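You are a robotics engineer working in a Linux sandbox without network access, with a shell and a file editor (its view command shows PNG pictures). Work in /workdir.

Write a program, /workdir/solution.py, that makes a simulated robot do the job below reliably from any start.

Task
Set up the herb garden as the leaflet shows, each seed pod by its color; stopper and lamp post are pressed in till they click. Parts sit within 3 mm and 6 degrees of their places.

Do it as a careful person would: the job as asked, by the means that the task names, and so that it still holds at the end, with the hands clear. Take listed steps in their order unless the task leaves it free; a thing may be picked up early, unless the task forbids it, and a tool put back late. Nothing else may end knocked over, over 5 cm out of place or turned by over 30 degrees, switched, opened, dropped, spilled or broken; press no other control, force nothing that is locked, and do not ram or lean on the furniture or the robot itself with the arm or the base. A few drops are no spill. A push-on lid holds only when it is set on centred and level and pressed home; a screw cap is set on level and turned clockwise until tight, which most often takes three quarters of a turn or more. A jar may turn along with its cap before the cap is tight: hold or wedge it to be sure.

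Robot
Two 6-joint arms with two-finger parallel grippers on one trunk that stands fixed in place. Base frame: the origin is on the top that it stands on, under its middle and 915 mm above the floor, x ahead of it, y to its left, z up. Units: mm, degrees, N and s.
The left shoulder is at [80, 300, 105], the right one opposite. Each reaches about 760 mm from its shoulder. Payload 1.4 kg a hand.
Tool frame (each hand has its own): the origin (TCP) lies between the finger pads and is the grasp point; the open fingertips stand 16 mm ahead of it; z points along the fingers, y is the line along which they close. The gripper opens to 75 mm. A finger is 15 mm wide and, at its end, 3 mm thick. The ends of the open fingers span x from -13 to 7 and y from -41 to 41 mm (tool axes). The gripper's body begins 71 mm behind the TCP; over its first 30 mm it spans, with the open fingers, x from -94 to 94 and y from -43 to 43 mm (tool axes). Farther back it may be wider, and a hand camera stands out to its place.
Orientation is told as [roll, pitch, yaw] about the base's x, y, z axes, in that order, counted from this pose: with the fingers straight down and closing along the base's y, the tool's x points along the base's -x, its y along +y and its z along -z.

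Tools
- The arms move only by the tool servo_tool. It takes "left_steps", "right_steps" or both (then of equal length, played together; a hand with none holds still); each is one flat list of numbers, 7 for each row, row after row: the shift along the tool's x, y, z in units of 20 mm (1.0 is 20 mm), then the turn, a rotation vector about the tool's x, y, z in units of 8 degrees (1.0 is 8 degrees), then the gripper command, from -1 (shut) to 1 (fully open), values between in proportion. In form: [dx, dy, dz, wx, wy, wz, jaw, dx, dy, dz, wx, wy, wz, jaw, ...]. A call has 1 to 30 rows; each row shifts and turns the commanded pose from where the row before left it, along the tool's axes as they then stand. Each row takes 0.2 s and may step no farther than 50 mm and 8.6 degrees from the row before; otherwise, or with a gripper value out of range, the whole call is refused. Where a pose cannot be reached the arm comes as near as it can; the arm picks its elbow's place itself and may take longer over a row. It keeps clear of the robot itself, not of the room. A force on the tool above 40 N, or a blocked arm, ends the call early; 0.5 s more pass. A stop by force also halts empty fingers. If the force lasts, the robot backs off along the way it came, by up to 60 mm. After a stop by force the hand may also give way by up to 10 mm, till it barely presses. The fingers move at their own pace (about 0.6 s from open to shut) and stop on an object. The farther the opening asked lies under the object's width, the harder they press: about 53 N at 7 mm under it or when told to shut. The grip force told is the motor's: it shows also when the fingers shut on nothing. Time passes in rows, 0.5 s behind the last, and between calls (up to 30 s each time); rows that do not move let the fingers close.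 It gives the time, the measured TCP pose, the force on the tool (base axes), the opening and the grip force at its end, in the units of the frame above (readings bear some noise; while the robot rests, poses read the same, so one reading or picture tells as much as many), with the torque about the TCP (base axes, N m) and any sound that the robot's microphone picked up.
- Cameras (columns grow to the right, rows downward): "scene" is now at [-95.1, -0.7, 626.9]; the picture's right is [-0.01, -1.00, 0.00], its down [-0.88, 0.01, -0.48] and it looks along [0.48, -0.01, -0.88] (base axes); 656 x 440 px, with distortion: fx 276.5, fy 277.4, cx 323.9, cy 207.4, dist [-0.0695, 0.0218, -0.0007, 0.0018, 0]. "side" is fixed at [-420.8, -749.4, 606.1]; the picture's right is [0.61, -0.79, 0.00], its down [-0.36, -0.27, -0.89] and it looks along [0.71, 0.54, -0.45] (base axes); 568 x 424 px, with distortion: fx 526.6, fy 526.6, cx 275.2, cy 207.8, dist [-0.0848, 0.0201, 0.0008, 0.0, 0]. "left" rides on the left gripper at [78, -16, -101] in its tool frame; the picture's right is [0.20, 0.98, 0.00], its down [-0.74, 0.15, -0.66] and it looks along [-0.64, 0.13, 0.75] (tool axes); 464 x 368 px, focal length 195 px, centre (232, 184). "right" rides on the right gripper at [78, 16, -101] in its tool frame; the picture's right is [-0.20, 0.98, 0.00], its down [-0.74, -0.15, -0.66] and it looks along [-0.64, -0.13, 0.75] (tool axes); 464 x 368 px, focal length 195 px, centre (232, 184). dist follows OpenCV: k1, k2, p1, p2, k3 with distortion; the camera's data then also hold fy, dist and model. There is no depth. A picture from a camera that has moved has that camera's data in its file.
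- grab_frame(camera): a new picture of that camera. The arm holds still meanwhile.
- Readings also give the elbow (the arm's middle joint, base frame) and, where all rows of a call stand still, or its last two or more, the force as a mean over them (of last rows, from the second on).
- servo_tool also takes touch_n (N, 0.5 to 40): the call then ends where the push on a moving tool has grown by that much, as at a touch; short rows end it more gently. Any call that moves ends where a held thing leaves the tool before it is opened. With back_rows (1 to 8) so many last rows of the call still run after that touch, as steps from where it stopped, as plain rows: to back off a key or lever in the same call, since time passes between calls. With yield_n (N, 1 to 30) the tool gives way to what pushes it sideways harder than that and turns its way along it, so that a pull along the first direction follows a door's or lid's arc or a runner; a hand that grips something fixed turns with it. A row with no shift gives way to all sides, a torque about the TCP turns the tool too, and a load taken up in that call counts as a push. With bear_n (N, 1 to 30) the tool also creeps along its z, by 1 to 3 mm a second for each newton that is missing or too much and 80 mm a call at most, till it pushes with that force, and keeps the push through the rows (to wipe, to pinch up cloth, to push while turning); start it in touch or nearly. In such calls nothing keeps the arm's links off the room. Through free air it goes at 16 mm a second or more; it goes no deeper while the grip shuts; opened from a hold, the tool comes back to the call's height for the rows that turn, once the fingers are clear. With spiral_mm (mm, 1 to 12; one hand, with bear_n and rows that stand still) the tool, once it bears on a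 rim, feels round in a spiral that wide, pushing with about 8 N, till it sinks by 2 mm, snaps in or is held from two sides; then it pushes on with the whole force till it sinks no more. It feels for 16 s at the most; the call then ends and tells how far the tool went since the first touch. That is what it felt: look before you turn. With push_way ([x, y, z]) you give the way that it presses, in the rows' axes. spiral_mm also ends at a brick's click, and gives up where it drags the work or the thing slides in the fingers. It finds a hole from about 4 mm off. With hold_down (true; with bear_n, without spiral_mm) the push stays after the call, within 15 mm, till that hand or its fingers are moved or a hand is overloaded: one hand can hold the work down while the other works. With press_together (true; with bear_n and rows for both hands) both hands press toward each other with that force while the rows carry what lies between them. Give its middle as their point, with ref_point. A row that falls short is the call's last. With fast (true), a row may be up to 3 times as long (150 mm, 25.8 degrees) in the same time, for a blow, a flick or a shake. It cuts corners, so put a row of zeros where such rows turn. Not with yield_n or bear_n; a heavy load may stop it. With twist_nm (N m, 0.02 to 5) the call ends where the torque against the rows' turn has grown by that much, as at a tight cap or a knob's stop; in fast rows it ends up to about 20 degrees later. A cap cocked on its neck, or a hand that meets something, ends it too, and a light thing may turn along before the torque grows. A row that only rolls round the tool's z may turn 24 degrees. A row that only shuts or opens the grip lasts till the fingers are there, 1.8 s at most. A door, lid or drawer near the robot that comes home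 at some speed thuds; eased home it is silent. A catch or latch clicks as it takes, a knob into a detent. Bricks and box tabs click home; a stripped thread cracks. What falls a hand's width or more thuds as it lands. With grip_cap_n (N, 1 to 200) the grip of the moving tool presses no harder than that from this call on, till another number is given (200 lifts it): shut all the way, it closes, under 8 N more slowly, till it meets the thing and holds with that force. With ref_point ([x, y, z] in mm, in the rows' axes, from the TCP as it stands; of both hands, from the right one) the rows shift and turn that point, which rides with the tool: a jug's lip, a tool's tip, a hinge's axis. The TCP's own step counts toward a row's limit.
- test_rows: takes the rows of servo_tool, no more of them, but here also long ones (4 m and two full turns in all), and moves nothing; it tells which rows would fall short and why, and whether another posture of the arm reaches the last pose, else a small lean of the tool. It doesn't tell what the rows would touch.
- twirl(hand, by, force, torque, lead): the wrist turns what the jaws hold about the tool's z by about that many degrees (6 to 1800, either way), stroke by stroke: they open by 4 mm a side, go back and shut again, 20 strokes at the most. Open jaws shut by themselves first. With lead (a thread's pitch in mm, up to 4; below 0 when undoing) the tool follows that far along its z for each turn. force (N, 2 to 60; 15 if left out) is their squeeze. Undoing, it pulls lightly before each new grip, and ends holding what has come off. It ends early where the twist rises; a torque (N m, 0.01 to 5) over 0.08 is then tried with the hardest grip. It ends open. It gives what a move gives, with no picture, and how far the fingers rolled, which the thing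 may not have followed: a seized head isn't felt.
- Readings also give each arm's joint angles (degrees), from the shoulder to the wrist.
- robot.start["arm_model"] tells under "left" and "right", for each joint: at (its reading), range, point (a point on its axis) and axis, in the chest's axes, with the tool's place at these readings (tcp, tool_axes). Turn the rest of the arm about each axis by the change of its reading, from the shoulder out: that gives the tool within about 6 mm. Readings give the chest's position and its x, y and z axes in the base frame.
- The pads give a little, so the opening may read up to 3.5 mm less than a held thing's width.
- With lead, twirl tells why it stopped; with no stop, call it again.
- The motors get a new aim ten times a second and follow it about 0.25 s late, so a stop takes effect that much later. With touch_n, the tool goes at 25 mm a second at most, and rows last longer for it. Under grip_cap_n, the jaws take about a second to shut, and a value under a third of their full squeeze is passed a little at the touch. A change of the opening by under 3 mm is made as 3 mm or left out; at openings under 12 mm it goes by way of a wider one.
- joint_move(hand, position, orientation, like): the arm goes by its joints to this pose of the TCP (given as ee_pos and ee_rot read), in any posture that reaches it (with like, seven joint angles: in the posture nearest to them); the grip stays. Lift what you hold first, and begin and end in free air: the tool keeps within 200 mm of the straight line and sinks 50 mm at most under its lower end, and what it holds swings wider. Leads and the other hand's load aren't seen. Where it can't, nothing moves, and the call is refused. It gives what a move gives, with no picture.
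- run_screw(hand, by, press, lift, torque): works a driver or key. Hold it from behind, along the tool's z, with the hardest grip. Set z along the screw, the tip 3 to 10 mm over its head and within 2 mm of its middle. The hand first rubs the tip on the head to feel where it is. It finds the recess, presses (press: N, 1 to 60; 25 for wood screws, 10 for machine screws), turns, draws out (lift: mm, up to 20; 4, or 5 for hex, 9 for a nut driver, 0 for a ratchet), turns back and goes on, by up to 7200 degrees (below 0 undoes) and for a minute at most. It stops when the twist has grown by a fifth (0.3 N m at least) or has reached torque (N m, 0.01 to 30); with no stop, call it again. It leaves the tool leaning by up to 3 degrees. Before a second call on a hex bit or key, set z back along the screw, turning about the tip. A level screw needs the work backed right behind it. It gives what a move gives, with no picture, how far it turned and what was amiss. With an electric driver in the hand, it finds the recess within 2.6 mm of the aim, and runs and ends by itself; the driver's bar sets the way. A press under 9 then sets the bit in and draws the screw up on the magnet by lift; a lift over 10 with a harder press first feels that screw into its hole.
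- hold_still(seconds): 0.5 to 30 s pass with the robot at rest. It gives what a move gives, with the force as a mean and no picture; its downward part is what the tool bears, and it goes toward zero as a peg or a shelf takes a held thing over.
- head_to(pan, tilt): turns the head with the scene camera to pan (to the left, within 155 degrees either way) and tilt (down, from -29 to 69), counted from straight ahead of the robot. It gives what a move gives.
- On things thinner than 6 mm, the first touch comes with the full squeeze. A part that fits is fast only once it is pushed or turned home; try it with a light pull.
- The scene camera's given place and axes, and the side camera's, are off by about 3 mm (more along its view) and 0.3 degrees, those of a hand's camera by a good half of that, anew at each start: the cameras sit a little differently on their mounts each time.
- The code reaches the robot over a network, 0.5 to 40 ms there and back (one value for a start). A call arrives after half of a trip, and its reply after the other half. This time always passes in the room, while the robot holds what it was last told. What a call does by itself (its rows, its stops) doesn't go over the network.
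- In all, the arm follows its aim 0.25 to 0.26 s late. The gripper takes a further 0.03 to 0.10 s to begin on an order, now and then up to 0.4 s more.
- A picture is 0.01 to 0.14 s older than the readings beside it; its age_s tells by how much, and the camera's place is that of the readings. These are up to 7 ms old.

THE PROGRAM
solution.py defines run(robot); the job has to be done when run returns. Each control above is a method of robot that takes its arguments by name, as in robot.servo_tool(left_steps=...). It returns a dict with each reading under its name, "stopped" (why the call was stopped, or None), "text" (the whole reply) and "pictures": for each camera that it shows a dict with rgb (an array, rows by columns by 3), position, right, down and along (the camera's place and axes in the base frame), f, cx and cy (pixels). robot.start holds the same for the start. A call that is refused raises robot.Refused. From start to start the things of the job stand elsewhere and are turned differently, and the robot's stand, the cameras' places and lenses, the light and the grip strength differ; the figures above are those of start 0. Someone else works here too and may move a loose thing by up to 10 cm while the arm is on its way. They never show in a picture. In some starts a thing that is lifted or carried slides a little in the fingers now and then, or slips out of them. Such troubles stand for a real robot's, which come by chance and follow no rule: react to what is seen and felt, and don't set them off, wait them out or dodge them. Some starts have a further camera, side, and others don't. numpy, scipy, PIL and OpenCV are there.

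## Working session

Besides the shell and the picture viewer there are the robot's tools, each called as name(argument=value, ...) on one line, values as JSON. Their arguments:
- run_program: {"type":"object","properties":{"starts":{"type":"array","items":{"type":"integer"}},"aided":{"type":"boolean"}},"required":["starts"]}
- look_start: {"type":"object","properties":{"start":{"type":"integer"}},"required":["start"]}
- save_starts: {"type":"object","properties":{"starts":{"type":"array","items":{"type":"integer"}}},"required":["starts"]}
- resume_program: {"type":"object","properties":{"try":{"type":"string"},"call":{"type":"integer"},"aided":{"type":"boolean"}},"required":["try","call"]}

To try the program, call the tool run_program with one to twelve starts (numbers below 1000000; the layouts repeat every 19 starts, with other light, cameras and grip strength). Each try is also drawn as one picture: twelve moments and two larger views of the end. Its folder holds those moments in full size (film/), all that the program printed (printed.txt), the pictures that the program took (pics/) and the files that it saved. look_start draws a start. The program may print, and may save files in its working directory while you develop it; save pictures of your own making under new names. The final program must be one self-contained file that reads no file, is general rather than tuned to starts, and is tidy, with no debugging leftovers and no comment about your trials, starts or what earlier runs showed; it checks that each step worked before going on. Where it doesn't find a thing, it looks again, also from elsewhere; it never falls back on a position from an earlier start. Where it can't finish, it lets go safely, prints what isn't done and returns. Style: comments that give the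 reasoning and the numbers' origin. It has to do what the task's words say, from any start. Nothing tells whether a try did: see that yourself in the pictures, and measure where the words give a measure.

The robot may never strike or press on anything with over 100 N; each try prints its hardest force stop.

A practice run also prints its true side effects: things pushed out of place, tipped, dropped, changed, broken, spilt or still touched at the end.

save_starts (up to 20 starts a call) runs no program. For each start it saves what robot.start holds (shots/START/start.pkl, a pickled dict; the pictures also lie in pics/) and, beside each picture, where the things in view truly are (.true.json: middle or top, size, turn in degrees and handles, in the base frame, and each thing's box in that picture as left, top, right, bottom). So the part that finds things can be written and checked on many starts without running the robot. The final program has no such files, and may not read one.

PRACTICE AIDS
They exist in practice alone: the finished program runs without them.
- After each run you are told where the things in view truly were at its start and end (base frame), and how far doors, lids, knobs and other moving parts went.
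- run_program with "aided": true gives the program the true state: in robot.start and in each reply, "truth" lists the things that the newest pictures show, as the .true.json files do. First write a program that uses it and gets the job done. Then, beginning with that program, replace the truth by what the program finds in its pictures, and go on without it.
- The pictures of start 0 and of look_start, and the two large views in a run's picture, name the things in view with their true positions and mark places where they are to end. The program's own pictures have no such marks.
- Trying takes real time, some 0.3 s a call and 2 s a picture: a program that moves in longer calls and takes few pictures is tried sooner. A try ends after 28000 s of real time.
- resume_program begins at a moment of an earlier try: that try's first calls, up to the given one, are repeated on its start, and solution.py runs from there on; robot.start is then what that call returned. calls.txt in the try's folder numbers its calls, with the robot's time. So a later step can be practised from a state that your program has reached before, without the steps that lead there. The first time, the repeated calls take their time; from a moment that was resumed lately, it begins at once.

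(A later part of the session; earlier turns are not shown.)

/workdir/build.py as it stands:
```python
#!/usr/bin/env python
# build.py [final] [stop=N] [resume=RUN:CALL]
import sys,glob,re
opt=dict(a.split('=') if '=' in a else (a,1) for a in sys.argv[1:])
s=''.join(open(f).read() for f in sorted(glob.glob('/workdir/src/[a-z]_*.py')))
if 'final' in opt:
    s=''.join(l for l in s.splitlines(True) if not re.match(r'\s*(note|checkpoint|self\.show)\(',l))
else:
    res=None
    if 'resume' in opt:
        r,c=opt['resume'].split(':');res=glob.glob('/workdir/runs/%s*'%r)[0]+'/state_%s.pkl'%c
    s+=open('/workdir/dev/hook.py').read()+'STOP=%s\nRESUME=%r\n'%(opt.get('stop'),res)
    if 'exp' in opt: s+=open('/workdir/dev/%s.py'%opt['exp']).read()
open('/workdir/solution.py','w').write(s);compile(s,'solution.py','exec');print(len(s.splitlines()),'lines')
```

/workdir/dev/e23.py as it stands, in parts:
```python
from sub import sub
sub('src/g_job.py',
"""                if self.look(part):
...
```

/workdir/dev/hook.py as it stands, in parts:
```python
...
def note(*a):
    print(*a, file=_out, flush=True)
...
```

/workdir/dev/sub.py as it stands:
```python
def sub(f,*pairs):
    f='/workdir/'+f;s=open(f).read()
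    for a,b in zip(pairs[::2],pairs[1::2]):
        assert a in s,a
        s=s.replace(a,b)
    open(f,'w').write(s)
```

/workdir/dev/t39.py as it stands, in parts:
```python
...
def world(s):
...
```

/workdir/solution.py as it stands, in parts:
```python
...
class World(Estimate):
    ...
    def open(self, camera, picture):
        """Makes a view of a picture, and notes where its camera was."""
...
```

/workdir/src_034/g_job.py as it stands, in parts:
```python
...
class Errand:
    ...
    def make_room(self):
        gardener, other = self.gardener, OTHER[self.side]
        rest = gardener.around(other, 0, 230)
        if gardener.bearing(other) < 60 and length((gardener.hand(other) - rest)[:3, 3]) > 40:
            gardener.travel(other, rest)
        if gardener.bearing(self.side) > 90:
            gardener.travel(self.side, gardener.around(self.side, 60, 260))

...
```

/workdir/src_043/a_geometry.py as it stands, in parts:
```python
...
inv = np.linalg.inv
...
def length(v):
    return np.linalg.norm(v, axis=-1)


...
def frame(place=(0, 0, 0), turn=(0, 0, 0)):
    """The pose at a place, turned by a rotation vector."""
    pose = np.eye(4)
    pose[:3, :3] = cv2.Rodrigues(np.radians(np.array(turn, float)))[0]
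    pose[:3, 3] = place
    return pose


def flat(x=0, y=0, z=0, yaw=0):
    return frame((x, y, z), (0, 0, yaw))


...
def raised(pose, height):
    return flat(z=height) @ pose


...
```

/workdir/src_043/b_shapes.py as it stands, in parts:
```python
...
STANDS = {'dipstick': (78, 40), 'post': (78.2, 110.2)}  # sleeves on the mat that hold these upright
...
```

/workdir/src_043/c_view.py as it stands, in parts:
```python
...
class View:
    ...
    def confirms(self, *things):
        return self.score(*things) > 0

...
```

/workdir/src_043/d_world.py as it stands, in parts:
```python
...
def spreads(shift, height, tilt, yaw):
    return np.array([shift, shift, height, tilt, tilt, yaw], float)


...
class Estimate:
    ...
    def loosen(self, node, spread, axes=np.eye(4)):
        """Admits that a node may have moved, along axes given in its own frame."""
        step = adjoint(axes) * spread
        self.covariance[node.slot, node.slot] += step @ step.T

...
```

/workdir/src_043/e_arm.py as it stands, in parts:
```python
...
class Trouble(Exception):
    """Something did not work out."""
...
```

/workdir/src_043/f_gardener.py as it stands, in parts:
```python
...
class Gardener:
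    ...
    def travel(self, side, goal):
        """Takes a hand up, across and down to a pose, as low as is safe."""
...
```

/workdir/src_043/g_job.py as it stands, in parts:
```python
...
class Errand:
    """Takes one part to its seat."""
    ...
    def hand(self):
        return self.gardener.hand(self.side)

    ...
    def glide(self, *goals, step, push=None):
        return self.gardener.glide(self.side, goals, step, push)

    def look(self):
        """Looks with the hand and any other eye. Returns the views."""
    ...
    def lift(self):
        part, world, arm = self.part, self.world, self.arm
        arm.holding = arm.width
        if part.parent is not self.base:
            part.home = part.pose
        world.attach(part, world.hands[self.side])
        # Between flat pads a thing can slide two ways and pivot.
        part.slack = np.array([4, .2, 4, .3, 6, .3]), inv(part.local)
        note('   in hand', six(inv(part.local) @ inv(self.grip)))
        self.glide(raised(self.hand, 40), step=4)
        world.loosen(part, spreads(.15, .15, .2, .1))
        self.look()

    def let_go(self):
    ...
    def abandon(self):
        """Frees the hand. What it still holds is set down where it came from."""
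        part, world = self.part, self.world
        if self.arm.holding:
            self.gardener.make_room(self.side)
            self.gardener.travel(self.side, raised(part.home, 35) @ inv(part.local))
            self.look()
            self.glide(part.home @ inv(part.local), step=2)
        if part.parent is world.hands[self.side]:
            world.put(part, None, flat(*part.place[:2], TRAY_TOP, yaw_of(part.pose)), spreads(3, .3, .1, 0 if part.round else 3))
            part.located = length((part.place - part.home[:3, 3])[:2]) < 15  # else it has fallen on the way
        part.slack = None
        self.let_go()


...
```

View /workdir/v/a.png

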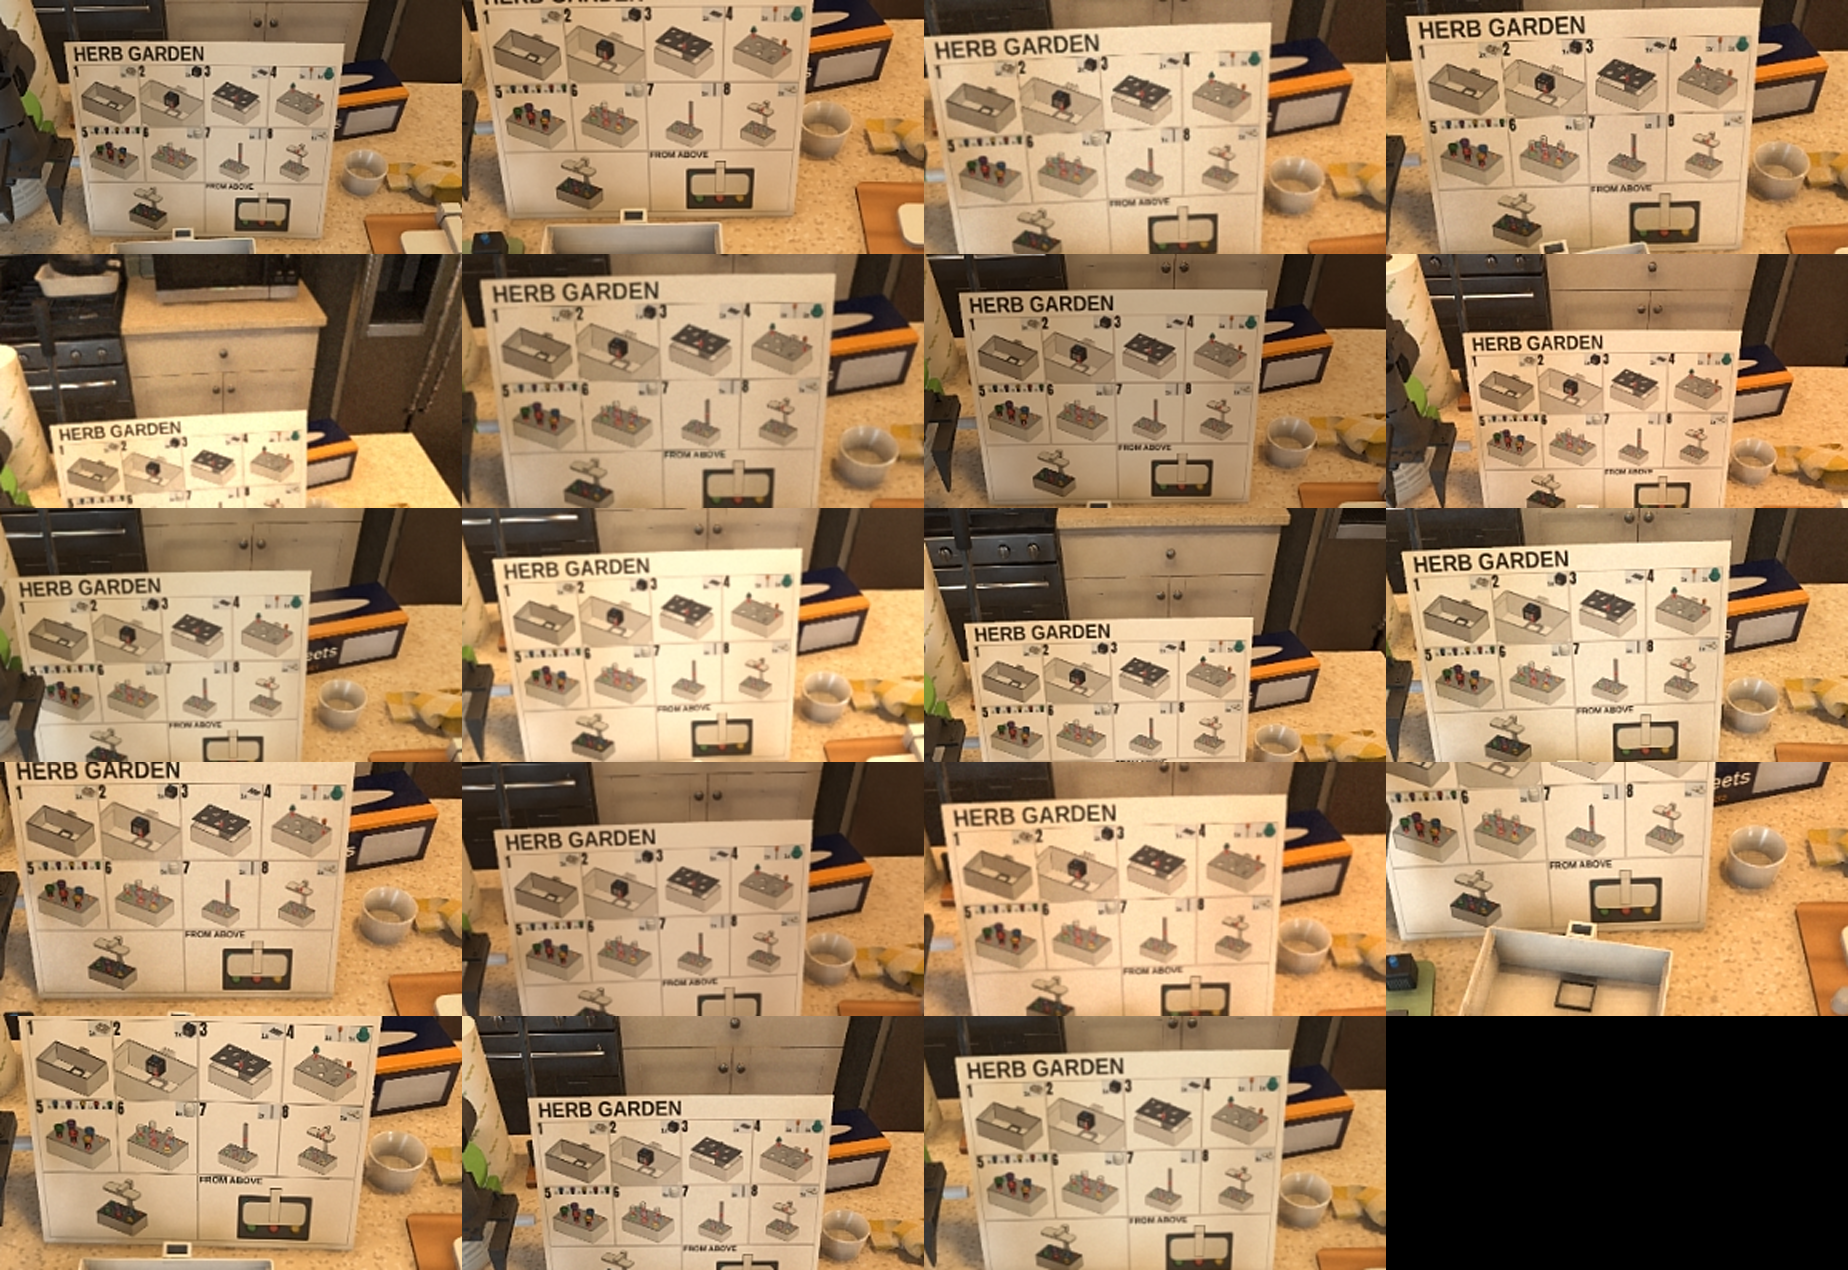

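```bash
cd /workdir; cat > /tmp/e.py <<'E'
from sub import sub
sub('src/g_job.py',
'''        self.glide(raised(self.hand, 40), step=4)
        world.loosen(part, spreads(.15, .15, .2, .1))
        self.look()
''','''        goal = raised(self.hand, 40)
        self.glide(goal, step=4)
        world.loosen(part, spreads(.15, .15, .2, .1))
        mat_lies = self.look()[0].confirms(world['mat'])
        # A part that binds in its stand lifts the mat, whose 4 N hold the soft arm down by about 8 mm.
        if part.name in STANDS and not mat_lies and self.hand[2, 3] < goal[2, 3] - 4:
            world.loosen(world['mat'], spreads(4, 0, 0, 2))
            raise Trouble('it binds in its stand')
''',
'''        if self.arm.holding:
            self.gardener.make_room(self.side)
            self.gardener.travel(self.side, raised(part.home, 35) @ inv(part.local))
            self.look()
            self.glide(part.home @ inv(part.local), step=2)
''','''        if self.arm.holding:
            if length((part.place - part.home[:3, 3])[:2]) > 15:
                self.gardener.make_room(self.side)
                self.gardener.travel(self.side, raised(part.home, 35) @ inv(part.local))
                self.look()
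            self.glide(part.home @ inv(part.local), step=2)
''')
E
PYTHONPATH=/workdir/dev:$PYTHONPATH python /tmp/e.py && python build.py resume=043_start209:446 stop=15
```

```text
1942 lines
```

resume_program(try="043_start209", call=446, aided=true)

```text
start 209: the program ran to its end; ended at 947 s after 48 calls; force stops 0; side effects: none; picture: runs/044_start209/film.png
truly, at the start (base frame, mm): herb garden tank middle [320.0, 60.0, 38.0], turned -88.0 degrees; water pump middle [352.0, 261.0, 32.0], turned -96.0 degrees; pod deck middle [248.0, 371.0, 21.0], turned -96.0 degrees; basil seed pod middle [262.0, -426.0, 33.0], turned -87.0 degrees; clear dome middle [319.0, -303.0, 23.0], turned -87.0 degrees; chili seed pod middle [268.0, -546.0, 33.0], turned -87.0 degrees; clear dome middle [322.0, -363.0, 23.0], turned -87.0 degrees; dill seed pod middle [256.0, -307.0, 33.0], turned -87.0 degrees; clear dome middle [325.0, -423.0, 23.0], turned -87.0 degrees; thyme seed pod middle [259.0, -366.0, 33.0], turned -87.0 degrees; clear dome middle [328.0, -483.0, 23.0], turned -87.0 degrees; mint seed pod middle [265.0, -486.0, 33.0], turned -87.0 degrees; clear dome middle [331.0, -543.0, 23.0], turned -87.0 degrees; orange dipstick middle [366.0, 400.0, 42.0], turned -96.0 degrees; grow lamp hood middle [432.0, -418.0, 26.0], turned -87.0 degrees; teal filler stopper middle [359.0, 335.0, 21.0], turned -96.0 degrees
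truly, at the end (base frame, mm): herb garden tank middle [310.0, 55.0, 38.0], turned -78.0 degrees; water pump middle [327.0, 58.0, 31.0], turned -79.0 degrees; pod deck middle [298.0, 52.0, 78.0], turned -78.0 degrees; basil seed pod middle [254.0, 115.0, 61.0], turned -72.0 degrees; clear dome middle [313.0, 101.0, 90.0], turned -24.0 degrees; chili seed pod middle [268.0, 45.0, 61.0], turned -95.0 degrees; clear dome middle [332.0, 13.0, 90.0], turned -18.0 degrees; dill seed pod middle [282.0, -23.0, 61.0], turned -66.0 degrees; clear dome middle [255.0, 115.0, 90.0], turned 9.0 degrees; thyme seed pod middle [314.0, 101.0, 61.0], turned -77.0 degrees; clear dome middle [269.0, 45.0, 90.0], turned -3.0 degrees; mint seed pod middle [332.0, 13.0, 61.0], turned -76.0 degrees; clear dome middle [283.0, -23.0, 90.0], turned 12.0 degrees; orange dipstick middle [359.0, -26.0, 54.0], turned -85.0 degrees; grow lamp hood middle [432.0, -418.0, 26.0], turned -87.0 degrees; teal filler stopper middle [323.0, 147.0, 76.0], turned -123.0 degrees
calls 48 real 465 cpu 8
```

```bash
cd /workdir; cut -c1-170 runs/044_start209/out.txt | head -60
```

```text
## call 446 t 0
== post tank
   travel right [ 290. -300.  300.] cost 0.0 of 1 [-1.1 -2.9 -0.3  0.7 -0.6  0.8]
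   plan cost 1.6 lean 30 back 0 turn 0 spin 0
   travel left [370.8 470.9 238.6] cost 0.0 of 1 [ 0.2 -1.9  0.8  0.4 -0.2  0. ]
   look 449 left  | all 0.49
   glide [ 1.3 -1.   1.7  0.7  0.6 -0.2] [4.3 2.6 2.8]
   look 451 left  | all 0.45
   glide [ 0.9 -0.7  2.   0.3  0.2 -0.4] [3.3 3.6 2.4]
   glide [-0.4 -0.2 -1.1 -0.1 -0.2  0. ] [2.3 1.7 0.2]
   width 23.4
   look 456 left  | all 0.43
   in hand [ 0.4 -0.1  1.7 -0.   0.1 -0. ]
   glide [ 0.8 -0.5  0.1  0.4  0.4 -0.2] [-4.2 -3.  -4.6]
      weigh post 0.17 -> 0.25
   look 458 left post 0.52 | all 0.46
   travel left [352.7  72.8 241.8] cost 1.3 of 6 [ 3.9  1.6 -0.7  0.1  0.6  0.5]
   watch cost 17.1 room 61 range 316
   travel right [ 375.9 -141.5   93.5] cost 0.6 of 2 [ 0.9  0.2  2.8 -0.2  0.4  0.1]
   look 461 right dome 0.09 post 0.65 | all 0.51
      weigh hand 0.20 -> 0.35
   look 462 left post 0.56 | all 0.60
   gauge 2 gain 0.0
   hover [ -2.4   0.9  74.8  -5.1 -10.3   0.5] [ 4.  -3.4  3.4] 
   glide [ 2.2  0.3 -2.2  0.2  0.2  0.3] [-0.6 -0.9  1.6]
   look 464 right dome 0.13 post 0.57 | all 0.50
   look 465 left post 0.50 | all 0.56
   seen [-2.1 -2.7 53.5 -4.8 -8.5 -0.1] [-0.6 -0.9  1.6] 
   glide [ 0.7  0.4 -2.4  0.   0.1  0.2] [ 2.1 -4.5  3.3]
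   glide [-0.2  1.6  1.1 -0.2  0.1 -0.2] [ 0.9 -2.4  2. ]
   glide [ 1.4 -0.7  0.6  0.   0.   0.2] [ 2.8 -1.7  2.6]
   glide [-0.6 -0.6 -0.8  0.2 -0.2 -0.1] [ 2.5 -4.3  3.5]
   touch [ 3.3 -4.1 41.7 -5.2 -9.2 -0. ] [ 2.5 -4.3  3.5] 
   glide [ 2.2  2.1  0.3 -0.4  0.3  0.3] [ 0.7 -0.5  2. ]
   down [ 0.8  0.1 37.9 -4.5 -8.7 -0. ] [ 0.7 -0.5  2. ] 
   glide [ 1.3 -0.   2.1 -0.3  0.2  0.2] [ 4.7 -3.4  3.4]
   slid [-0.2  0.5 36.9 -4.6 -8.8 -0.1] [ 4.7 -3.4  3.4] 
   glide [ 2.7  0.8  3.5 -0.5  0.5 -0.1] [-3.   3.1 -4.9]
   righted [-1.7  1.7 25.5  0.4  0.5  0.3] [-3.   3.1 -4.9] 
   glide [-0.  -0.1 -0.1 -0.1  0.2  0.2] [ 3.2 -4.   1.8]
   sunk [-0.4  0.5 26.6  0.2  0.2 -0.1] [ 3.2 -4.   1.8] 
   IN [-0.4  0.5 26.6  0.2  0.2 -0.1] [ 3.2 -4.   1.8] 
   glide [-0.   0.1 -0.1  0.  -0.   0.2] [ 4.8 -4.6  3.3]
   down [ 0.   0.3 16.7  0.1 -0.  -0.2] [ 4.8 -4.6  3.3] 
   glide [-0.2  0.  -0.2 -0.   0.   0.3] [ 4.7 -4.3  3.1]
   down [ 0.   0.4  6.9  0.2  0.  -0.2] [ 4.7 -4.3  3.1] 
   glide [-1.   0.5 -2.8  0.2 -0.2  0.1] [ 4.1 -3.6  4.3]
   down [-0.   0.3  0.9 -0.1 -0.2 -0.2] [ 4.1 -3.6  4.3] 
   glide [ 0.6  0.2  0.7 -0.2  0.1  0.1] [ 2.1 -1.8  5.5]
   pressed [-0.5  1.  -0.   0.1 -0.  -0.2] [ 2.1 -1.8  5.5] 
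   glide [ 0.9 -0.2  0.7  0.   0.2  0.1] [ 0.4 -0.6  8.4]
   pressed [-1.4  0.9 -1.1  0.1  0.2 -0.2] [ 0.4 -0.6  8.4] 
   glide [ 1.3  0.9  0.8 -0.3  0.3  0.2] [ 0.5 -0.9 14.4]
   pressed [-2.7  2.5 -2.4  0.4  0.4 -0.2] [ 0.5 -0.9 14.4] 
   glide [ 1.3  0.6  0.7 -0.2  0.2  0.1] [ 0.8 -1.2 19.3]
   pressed [-4.   3.7 -3.7  0.6  0.7 -0.2] [ 0.8 -1.2 19.3] 
   glide [ 2.2  0.5  3.2 -0.4  0.4  0.2] [ 0.2 -0.6 22.3]
   pressed [-5.3  5.4 -7.5  1.2  1.1 -0.2] [ 0.2 -0.6 22.3] 
   glide [ 1.  -0.2  2.1 -0.3  0.3  0.1] [ 0.9 -1.  27.4]
   pressed [-5.7  6.  -9.8  1.5  1.3 -0.2] [ 0.9 -1.  27.4] 
```

```bash
cd /workdir; cat > dev/jam.py <<'E'

_lift = Errand.lift
_jams = []
def _jam(e):
    if e.part.name in STANDS and len([j for j in _jams if j == e.part.name]) < 2:
        _jams.append(e.part.name)
        glide = e.glide
        def tilted(goal, step, push=None):
            e.glide = glide
            off = frame((0, 0, 0), (3.5 * (-1) ** len(_jams), 0, 0))
            return glide(raised(e.hand, 6) @ off, goal @ off, step=step)
        e.glide = tilted
    return _lift(e)
Errand.lift = _jam
E
python build.py resume=043_start209:446 stop=15 exp=jam
```

```text
1956 lines
```

resume_program(try="043_start209", call=446, aided=true)

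```text
start 209: the program ran to its end; ended at 939 s after 42 calls; force stops 0; side effects: none; picture: runs/045_start209/film.png
truly, at the start (base frame, mm): herb garden tank middle [320.0, 60.0, 38.0], turned -88.0 degrees; water pump middle [352.0, 261.0, 32.0], turned -96.0 degrees; pod deck middle [248.0, 371.0, 21.0], turned -96.0 degrees; basil seed pod middle [262.0, -426.0, 33.0], turned -87.0 degrees; clear dome middle [319.0, -303.0, 23.0], turned -87.0 degrees; chili seed pod middle [268.0, -546.0, 33.0], turned -87.0 degrees; clear dome middle [322.0, -363.0, 23.0], turned -87.0 degrees; dill seed pod middle [256.0, -307.0, 33.0], turned -87.0 degrees; clear dome middle [325.0, -423.0, 23.0], turned -87.0 degrees; thyme seed pod middle [259.0, -366.0, 33.0], turned -87.0 degrees; clear dome middle [328.0, -483.0, 23.0], turned -87.0 degrees; mint seed pod middle [265.0, -486.0, 33.0], turned -87.0 degrees; clear dome middle [331.0, -543.0, 23.0], turned -87.0 degrees; orange dipstick middle [366.0, 400.0, 42.0], turned -96.0 degrees; grow lamp hood middle [432.0, -418.0, 26.0], turned -87.0 degrees; teal filler stopper middle [359.0, 335.0, 21.0], turned -96.0 degrees
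truly, at the end (base frame, mm): herb garden tank middle [310.0, 55.0, 38.0], turned -78.0 degrees; pod deck middle [298.0, 51.0, 78.0], turned -78.0 degrees; basil seed pod middle [255.0, 115.0, 61.0], turned -72.0 degrees; clear dome middle [314.0, 101.0, 90.0], turned -24.0 degrees; chili seed pod middle [268.0, 45.0, 61.0], turned -95.0 degrees; clear dome middle [332.0, 13.0, 90.0], turned -18.0 degrees; dill seed pod middle [282.0, -23.0, 61.0], turned -66.0 degrees; clear dome middle [255.0, 115.0, 90.0], turned 9.0 degrees; thyme seed pod middle [314.0, 101.0, 61.0], turned -77.0 degrees; clear dome middle [269.0, 45.0, 90.0], turned -3.0 degrees; mint seed pod middle [332.0, 13.0, 61.0], turned -76.0 degrees; clear dome middle [283.0, -23.0, 90.0], turned 11.0 degrees; orange dipstick middle [359.0, -26.0, 54.0], turned -82.0 degrees; grow lamp hood middle [432.0, -418.0, 26.0], turned -87.0 degrees; teal filler stopper middle [323.0, 147.0, 76.0], turned -123.0 degrees; lamp post middle [378.0, 69.0, 131.0], turned -79.0 degrees
calls 42 real 388 cpu 8
```

```bash
cd /workdir; cut -c1-170 runs/045_start209/out.txt | sed -n 9,22p
```

```text
   glide [ 0.8 -0.3  1.9  0.6  0.3 -0.3] [4.3 2.1 2.3]
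   glide [-0.1 -0.4  0.2  0.2 -0.  -0. ] [4.  3.5 2.6]
   width 23.4
   look 456 left  | all 0.43
   in hand [ 0.4  0.1 -1.2  0.   0.3 -0. ]
   glide [ 0.9 -2.2  2.   0.4  0.3 -0.6] [-4.4 -2.9 -4.3]
      weigh post 0.14 -> 0.23
   look 458 left post 0.50 | all 0.46
   travel left [354.1  72.8 238.6] cost 1.3 of 6 [ 3.3  2.1 -1.   0.1  0.4  0.6]
   watch cost 19.2 room 27 range 265
   travel right [385.8 -90.9 110.6] cost 0.0 of 1 [ 0.3 -0.2  1.6  0.   0.5  0.2]
   look 461 right post 0.65 | all 0.60
   look 462 left post 0.56 | all 0.60
   gauge 0 gain 0.0
```

```bash
cd /workdir; cat > dev/jam.py <<'E'

_lift = Errand.lift
_jams = []
def _jam(e):
    if e.part.name in STANDS and not _jams:
        _jams.append(e.part.name)
        glide = e.glide
        def tilted(goal, step, push=None):
            e.glide = glide
            foot = e.part.pose @ flat(z=12)
            off = foot @ frame((0, 0, 0), (7, 0, 0)) @ inv(foot)
            return glide(off @ e.hand, raised(off @ e.hand, 40), step=step)
        e.glide = tilted
        _lift(e)
        raise SystemExit
    _lift(e)
    raise SystemExit
Errand.lift = _jam
E
python build.py resume=043_start209:446 stop=15 exp=jam
```

```text
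1960 lines
```

resume_program(try="043_start209", call=446, aided=true)

```text
start 209: the program ran to its end; ended at 879 s after 11 calls; force stops 0; side effects: garden post is still touched; picture: runs/046_start209/film.png
truly, at the start (base frame, mm): herb garden tank middle [320.0, 60.0, 38.0], turned -88.0 degrees; water pump middle [352.0, 261.0, 32.0], turned -96.0 degrees; pod deck middle [248.0, 371.0, 21.0], turned -96.0 degrees; basil seed pod middle [262.0, -426.0, 33.0], turned -87.0 degrees; clear dome middle [319.0, -303.0, 23.0], turned -87.0 degrees; chili seed pod middle [268.0, -546.0, 33.0], turned -87.0 degrees; clear dome middle [322.0, -363.0, 23.0], turned -87.0 degrees; dill seed pod middle [256.0, -307.0, 33.0], turned -87.0 degrees; clear dome middle [325.0, -423.0, 23.0], turned -87.0 degrees; thyme seed pod middle [259.0, -366.0, 33.0], turned -87.0 degrees; clear dome middle [328.0, -483.0, 23.0], turned -87.0 degrees; mint seed pod middle [265.0, -486.0, 33.0], turned -87.0 degrees; clear dome middle [331.0, -543.0, 23.0], turned -87.0 degrees; orange dipstick middle [366.0, 400.0, 42.0], turned -96.0 degrees; grow lamp hood middle [432.0, -418.0, 26.0], turned -87.0 degrees; teal filler stopper middle [359.0, 335.0, 21.0], turned -96.0 degrees
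truly, at the end (base frame, mm): herb garden tank middle [310.0, 55.0, 38.0], turned -78.0 degrees; pod deck middle [298.0, 52.0, 78.0], turned -78.0 degrees; basil seed pod middle [254.0, 115.0, 61.0], turned -72.0 degrees; clear dome middle [314.0, 101.0, 90.0], turned -24.0 degrees; chili seed pod middle [268.0, 45.0, 61.0], turned -95.0 degrees; clear dome middle [331.0, 13.0, 90.0], turned -18.0 degrees; dill seed pod middle [282.0, -23.0, 61.0], turned -66.0 degrees; clear dome middle [255.0, 115.0, 90.0], turned 9.0 degrees; thyme seed pod middle [314.0, 101.0, 61.0], turned -77.0 degrees; clear dome middle [269.0, 45.0, 90.0], turned -3.0 degrees; mint seed pod middle [332.0, 13.0, 61.0], turned -76.0 degrees; clear dome middle [283.0, -23.0, 90.0], turned 12.0 degrees; orange dipstick middle [359.0, -26.0, 54.0], turned -85.0 degrees; grow lamp hood middle [432.0, -418.0, 26.0], turned -87.0 degrees; teal filler stopper middle [323.0, 147.0, 76.0], turned -123.0 degrees; lamp post middle [369.0, 457.0, 142.0], turned -98.0 degrees
calls 11 real 61 cpu 3
```

```bash
cd /workdir; cut -c1-170 runs/046_start209/out.txt | sed -n 9,50p
```

```text
   glide [ 0.4 -0.3  1.3  0.4  0.3 -0.5] [3.5 2.8 2.3]
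   width 23.4
   look 455 left  | all 0.45
   in hand [ 0.6 -1.3 -2.  -0.7 -0.4 -0.1]
   glide [ 0.8 -2.2  1.2  0.4  0.6 -1.1] [-4.4 -2.5 -4.3]
      weigh hand 0.05 -> 0.16
   look 457 left post 0.48 | all 0.46
```

```bash
cd /workdir; cat > dev/jam.py <<'E'

_lift = Errand.lift
_jams = [(-9, 0, 0), (0, -12, 0), (0, 12, 0), (12, 0, 0)]
def _jam(e):
    if _jams:
        turn = _jams.pop(0)
        note('JAM', turn)
        glide = e.glide
        def tilted(goal, step, push=None):
            e.glide = glide
            foot = e.part.pose @ flat(z=12)
            off = foot @ frame((0, 0, 0), turn) @ inv(foot)
            return glide(off @ e.hand, raised(off @ e.hand, 12), goal, step=step)
        e.glide = tilted
        _lift(e)
        raise Trouble('no jam')
    _lift(e)
    raise SystemExit
Errand.lift = _jam
E
python build.py resume=043_start209:446 stop=15 exp=jam
```

```text
1961 lines
```

resume_program(try="043_start209", call=446, aided=true)

```text
start 209: the program ran to its end; ended at 1359 s after 135 calls; force stops 0; side effects: none; picture: runs/047_start209/film.png
truly, at the start (base frame, mm): herb garden tank middle [320.0, 60.0, 38.0], turned -88.0 degrees; water pump middle [352.0, 261.0, 32.0], turned -96.0 degrees; pod deck middle [248.0, 371.0, 21.0], turned -96.0 degrees; basil seed pod middle [262.0, -426.0, 33.0], turned -87.0 degrees; clear dome middle [319.0, -303.0, 23.0], turned -87.0 degrees; chili seed pod middle [268.0, -546.0, 33.0], turned -87.0 degrees; clear dome middle [322.0, -363.0, 23.0], turned -87.0 degrees; dill seed pod middle [256.0, -307.0, 33.0], turned -87.0 degrees; clear dome middle [325.0, -423.0, 23.0], turned -87.0 degrees; thyme seed pod middle [259.0, -366.0, 33.0], turned -87.0 degrees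; clear dome middle [328.0, -483.0, 23.0], turned -87.0 degrees; mint seed pod middle [265.0, -486.0, 33.0], turned -87.0 degrees; clear dome middle [331.0, -543.0, 23.0], turned -87.0 degrees; orange dipstick middle [366.0, 400.0, 42.0], turned -96.0 degrees; grow lamp hood middle [432.0, -418.0, 26.0], turned -87.0 degrees; teal filler stopper middle [359.0, 335.0, 21.0], turned -96.0 degrees
truly, at the end (base frame, mm): herb garden tank middle [310.0, 55.0, 38.0], turned -78.0 degrees; pod deck middle [298.0, 52.0, 78.0], turned -78.0 degrees; basil seed pod middle [254.0, 115.0, 61.0], turned -72.0 degrees; clear dome middle [314.0, 101.0, 90.0], turned -24.0 degrees; chili seed pod middle [268.0, 45.0, 61.0], turned -95.0 degrees; clear dome middle [331.0, 13.0, 90.0], turned -18.0 degrees; dill seed pod middle [282.0, -23.0, 61.0], turned -66.0 degrees; clear dome middle [255.0, 115.0, 90.0], turned 9.0 degrees; thyme seed pod middle [314.0, 101.0, 61.0], turned -77.0 degrees; clear dome middle [269.0, 45.0, 90.0], turned -3.0 degrees; mint seed pod middle [332.0, 13.0, 61.0], turned -76.0 degrees; clear dome middle [283.0, -23.0, 90.0], turned 12.0 degrees; orange dipstick middle [359.0, -26.0, 54.0], turned -85.0 degrees; grow lamp hood middle [432.0, -418.0, 26.0], turned -87.0 degrees; teal filler stopper middle [323.0, 147.0, 76.0], turned -123.0 degrees; lamp post middle [433.0, 573.0, 7.0], turned -176.0 degrees
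Trouble with the post: no jam
Trouble with the post: the post cannot be found
Trouble with the post: the post cannot be found
Trouble with the post: the post cannot be found
Trouble with the post: the post cannot be found
Trouble with the post: the post cannot be found
Trouble with the post: the post cannot be found
y", line 1926, in run
    work(g)
    ~~~~^^^
  File "solution.py", line 1854, in work
    persist(functools.partial(Dropping if step.part == 'dome' else Errand, gardener, step))
    ~~~~~~~^^^^^^^^^^^^^^^^^^^^^^^^^^^^^^^^^^^^^^^^^^^^^^^^^^^^^^^^^^^^^^^^^^^^^^^^^^^^^^^^
  File "solution.py", line 1845, in persist
    raise Trouble('seven attempts failed')
<run_path>.Trouble: seven attempts failed

calls 135 real 1318 cpu 238
```

```bash
cd /workdir; cut -c1-170 runs/047_start209/out.txt | sed -n 9,110p
```

```text
   glide [ 1.4  0.3  1.4  0.2  0.4 -0.1] [3.8 3.6 2.2]
   width 23.4
   look 455 left  | all 0.43
JAM (-9, 0, 0)
   in hand [-1.   0.  -2.6 -0.   0.4  0. ]
   glide [ 2.1 -1.3  1.2  0.4  0.4 -0. ] [3.  3.5 2.3]
      weigh hand -0.24 -> 0.14
      weigh post 0.18 -> 0.25
   look 457 left post 0.52 | all 0.46
!! TROUBLE no jam
   glide [ -7.6  -6.9 -21.   -0.1  -1.2  -0.2] [-0.6  1.  12.3]
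   glide [-1.2  1.6 -1.1  0.5  0.2  1. ] [-4.2 -3.2 -5.3]
   plan cost 1.6 lean 30 back 0 turn 0 spin 0
   travel left [367.4 465.9 238.4] cost 0.0 of 1 [1.3 0.6 2.  0.3 0.  0.6]
   look 463 left post -0.06 | all -0.06
   lost
   look 465 left  | all 0.49
   spot post 0.18 [459.4 377.2   0.    0.    0.   69.1]
   travel left [324.1 442.3 300. ] cost 0.0 of 1 [ 1.1  3.4 -3.6  0.9 -0.1  1.9]
   look 468 scene mat 0.07 | all 0.52
   spot post 0.29 [230.  656.4   0.    0.    0.  -24.7]
   watch cost 14.3 room 111 range 266
   travel left [340.8 512.1 161.3] cost 0.0 of 1 [-1.4 -0.8  0.8  0.4 -0.   0.4]
      weigh hand -0.09 -> 0.11
   look 470 left  | all 0.38
   spot post 0.29 [455.3 500.9   0.    0.    0.  -74.8]
   watch cost 14.5 room 133 range 267
   travel left [332.4 607.4 159.6] cost 0.0 of 1 [ 1.9  1.2 -2.7 -0.6 -0.2  0.3]
      weigh hand 0.09 -> 0.17
   look 472 left  | all 0.45
   spot post 0.27 [424.2 599.6   0.    0.    0.   25.8]
   watch cost 13.7 room 94 range 263
   travel left [346.6 438.4 143.1] cost 0.0 of 1 [-6.9  6.7 -0.4 -0.1 -0.5  2.2]
      weigh hand -0.21 -> 0.23
   look 474 left  | all 0.49
   spot post 0.37 [459.3 377.9   0.    0.    0.   85.2]
   watch cost 13.1 room 111 range 253
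   travel left [279.9 440.9 141.7] cost 0.0 of 1 [-0.5  7.  -1.4  0.3  0.2  2.6]
      weigh hand -0.13 -> 0.25
   look 476 left  | all 0.52
   spot post 0.41 [455.5 512.1   0.    0.    0.  -66.6]
   watch cost 20.0 room 87 range 254
   travel left [377.1 502.6 137.5] cost 0.0 of 1 [-3.9  7.3  3.5  0.6  0.4  2.1]
   look 478 left  | all 0.00
   spot post 0.22 [432.8 596.5   0.    0.    0.   36.3]
!! TROUBLE the post cannot be found
   glide [-3.6  0.8 -0.5  0.2 -0.1  0.5] [-3.4 -2.1 -3.4]
   look 483 left  | all 0.00
   spot post 0.04 [456.8 563.    0.    0.    0.  -55.3]
   travel left [310.4 465.2 300. ] cost 0.0 of 1 [-2.4  3.7 -4.1  0.4 -0.9  0.7]
   look 486 scene mat 0.07 | all 0.52
   spot post 0.35 [253.1 688.    0.    0.    0.  -30.7]
   plan cost 55.8 lean 30 back 0 turn 0 spin 0
   travel left [251.5 690.2 229.4] cost 0.0 of 1 [ -7.5  13.6  -1.4 -27.3   4.5 -32.4]
   look 488 left post 0.02 | all 0.02
   lost
   watch cost 13.9 room 123 range 276
   travel left [326.  484.4 172.8] cost 0.0 of 1 [ 2.2  1.1  1.2 -0.5  0.4  0. ]
      weigh hand -0.04 -> 0.24
   look 490 left  | all 0.50
   spot post 0.29 [452.6 498.5   0.    0.    0.  -58.3]
   watch cost 14.7 room 99 range 260
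   travel left [334.3 536.  148. ] cost 0.0 of 1 [-3.4  2.3  2.5  0.3 -0.2  0.9]
      weigh hand 0.15 -> 0.22
   look 492 left  | all 0.50
   spot post 0.29 [459.6 580.    0.    0.    0.  -59.4]
   watch cost 13.9 room 113 range 268
   travel left [339.9 331.8 153.5] cost 0.0 of 1 [-9.4  0.5  4.   0.4  0.8  3.4]
   look 494 left mat 0.06 | all 0.35
   spot post 0.39 [459.5 241.8   0.    0.    0.  -15.7]
   watch cost 13.5 room 108 range 257
   travel left [199.3 510.  133.6] cost 0.0 of 1 [-0.9 -0.5 -0.9 -0.6  0.3 -0.2]
      weigh hand -0.08 -> 0.26
   look 496 left  | all 0.53
   spot post 0.39 [308.4 548.2   0.    0.    0.  -30.3]
   watch cost 19.0 room 152 range 330
   travel left [347.  511.9 203.2] cost 0.0 of 1 [-10.5   4.4  -1.4   0.4  -0.    2.7]
   look 498 left  | all 0.49
   spot post 0.22 [301.1 651.4   0.    0.    0.  -87.6]
!! TROUBLE the post cannot be found
   glide [-28.8   5.9  -6.5  -6.1 -13.8  -4.8] [ 0.1 -1.  -3.2]
   look 503 left  | all 0.00
   spot post 0.14 [326.7 761.3   0.    0.    0.  -80.3]
   travel left [297.7 483.  300. ] cost 0.0 of 1 [ 2.   1.8 -2.6  0.1  0.3  0.4]
   look 506 scene mat 0.05 | all 0.53
   spot post 0.41 [267.  702.2   0.    0.    0.   46.8]
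   plan cost 1.1 lean 30 back 0 turn 0 spin 0
   travel left [263.2 697.1 229.3] cost 0.0 of 1 [-1.3  1.2  1.3 -0.4  0.1  0.2]
   look 508 left post 0.02 | all 0.02
   lost
   watch cost 17.0 room 30 range 265
   travel left [247.8 636.9 156.6] cost 1.1 of 5 [ 1.  -0.5  3.9  0.1  0.7  0.1]
   look 510 left  | all 0.00
   spot post 0.45 [436.7 856.1   0.    0.    0.   70.2]
   watch cost 14.2 room 127 range 251
   travel left [223.9 762.  153.7] cost 0.0 of 1 [-1.7 -1.3  0.5  0.2 -0.1  0.2]
   look 512 left  | all 0.00
   spot post 0.34 [360.2 914.1   0.    0.    0.   70.9]
   watch cost 13.6 room 101 range 250
   travel left [248.5 554.5 127.1] cost 0.0 of 1 [ 2.9  0.4  1.5  0.2  0.9 -0. ]
      weigh hand -0.11 -> 0.12
   look 514 left  | all 0.39
```

```bash
cd /workdir; python build.py final; awk 'length>120{print FILENAME":"FNR": "length}' solution.py | wc -l; python - <<'E'
import ast
t=ast.parse(open('/workdir/solution.py').read())
for c in [t]+[n for n in t.body if isinstance(n,ast.ClassDef)]:
    print(getattr(c,'name','module'),[f.name for f in c.body if isinstance(f,ast.FunctionDef) and not ast.get_docstring(f) and f.name!='__init__'])
src=open('/workdir/solution.py').read()
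import re,collections
names=collections.Counter(re.findall(r'[A-Za-z_]\w*',src))
defs=[n.name for n in ast.walk(t) if isinstance(n,(ast.FunctionDef,ast.ClassDef))]
print('once:',[d for d in defs if names[d]<2])
stores={n.id for n in ast.walk(t) if isinstance(n,ast.Name) and isinstance(n.ctx,ast.Store)}
loads={n.id for n in ast.walk(t) if isinstance(n,ast.Name) and isinstance(n.ctx,ast.Load)}
print('unused names',stores-loads)
sa={n.attr for n in ast.walk(t) if isinstance(n,ast.Attribute) and isinstance(n.ctx,ast.Store)}
la={n.attr for n in ast.walk(t) if isinstance(n,ast.Attribute) and isinstance(n.ctx,ast.Load)}
print('unused attrs',sa-la)
for f in ast.walk(t):
    if isinstance(f,ast.FunctionDef):
        st={n.id for n in ast.walk(f) if isinstance(n,ast.Name) and isinstance(n.ctx,ast.Store)}|{a.arg for a in f.args.args}
        ld={n.id for n in ast.walk(f) if isinstance(n,ast.Name) and isinstance(n.ctx,ast.Load)}
        u=st-ld-{'_','self'}
        if u: print(f.name,u)
print({k:names[k] for k in ('steel','force','rgb','period','solid','whole','DECK_TOP','tilt_of','wrap','skew')})
E
python build.py
```

```text
1825 lines
28
module ['length', 'unit', 'flat', 'skew', 'yaw_of', 'tilt_of', 'wrap', 'raised', 'disc', 'blurred', 'spreads', 'work', 'run']
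Block ['shares', 'moved', 'holds']
View ['confirms', 'pixels', 'shows']
Outline ['keep']
Node ['shift', 'pose', 'place', 'lineage', 'radius']
Joints ['shift']
Estimate ['add', 'save', 'restore']
World ['__getitem__', 'known', 'outline']
Trouble []
Arm []
Gardener ['hand', 'held', 'bearing']
Step []
Errand ['hand', 'seat', 'glide', 'grasp', 'lift', 'let_go', 'back_out', 'run']
Dropping ['lift', 'insert']
Turning ['run']
once: ['tilt_of', '__getitem__']
unused names {'slide', 'click', 'stride', 'squeeze', 'RESTS', '_', 'press', 'JOINTS', 'BACKLASH', 'leans', 'base', 'STIFFNESS'}
unused attrs set()
guess {'stride'}
insert {'misses'}
{'steel': 1, 'force': 20, 'rgb': 4, 'period': 4, 'solid': 12, 'whole': 3, 'DECK_TOP': 9, 'tilt_of': 1, 'wrap': 2, 'skew': 3}
1942 lines
```

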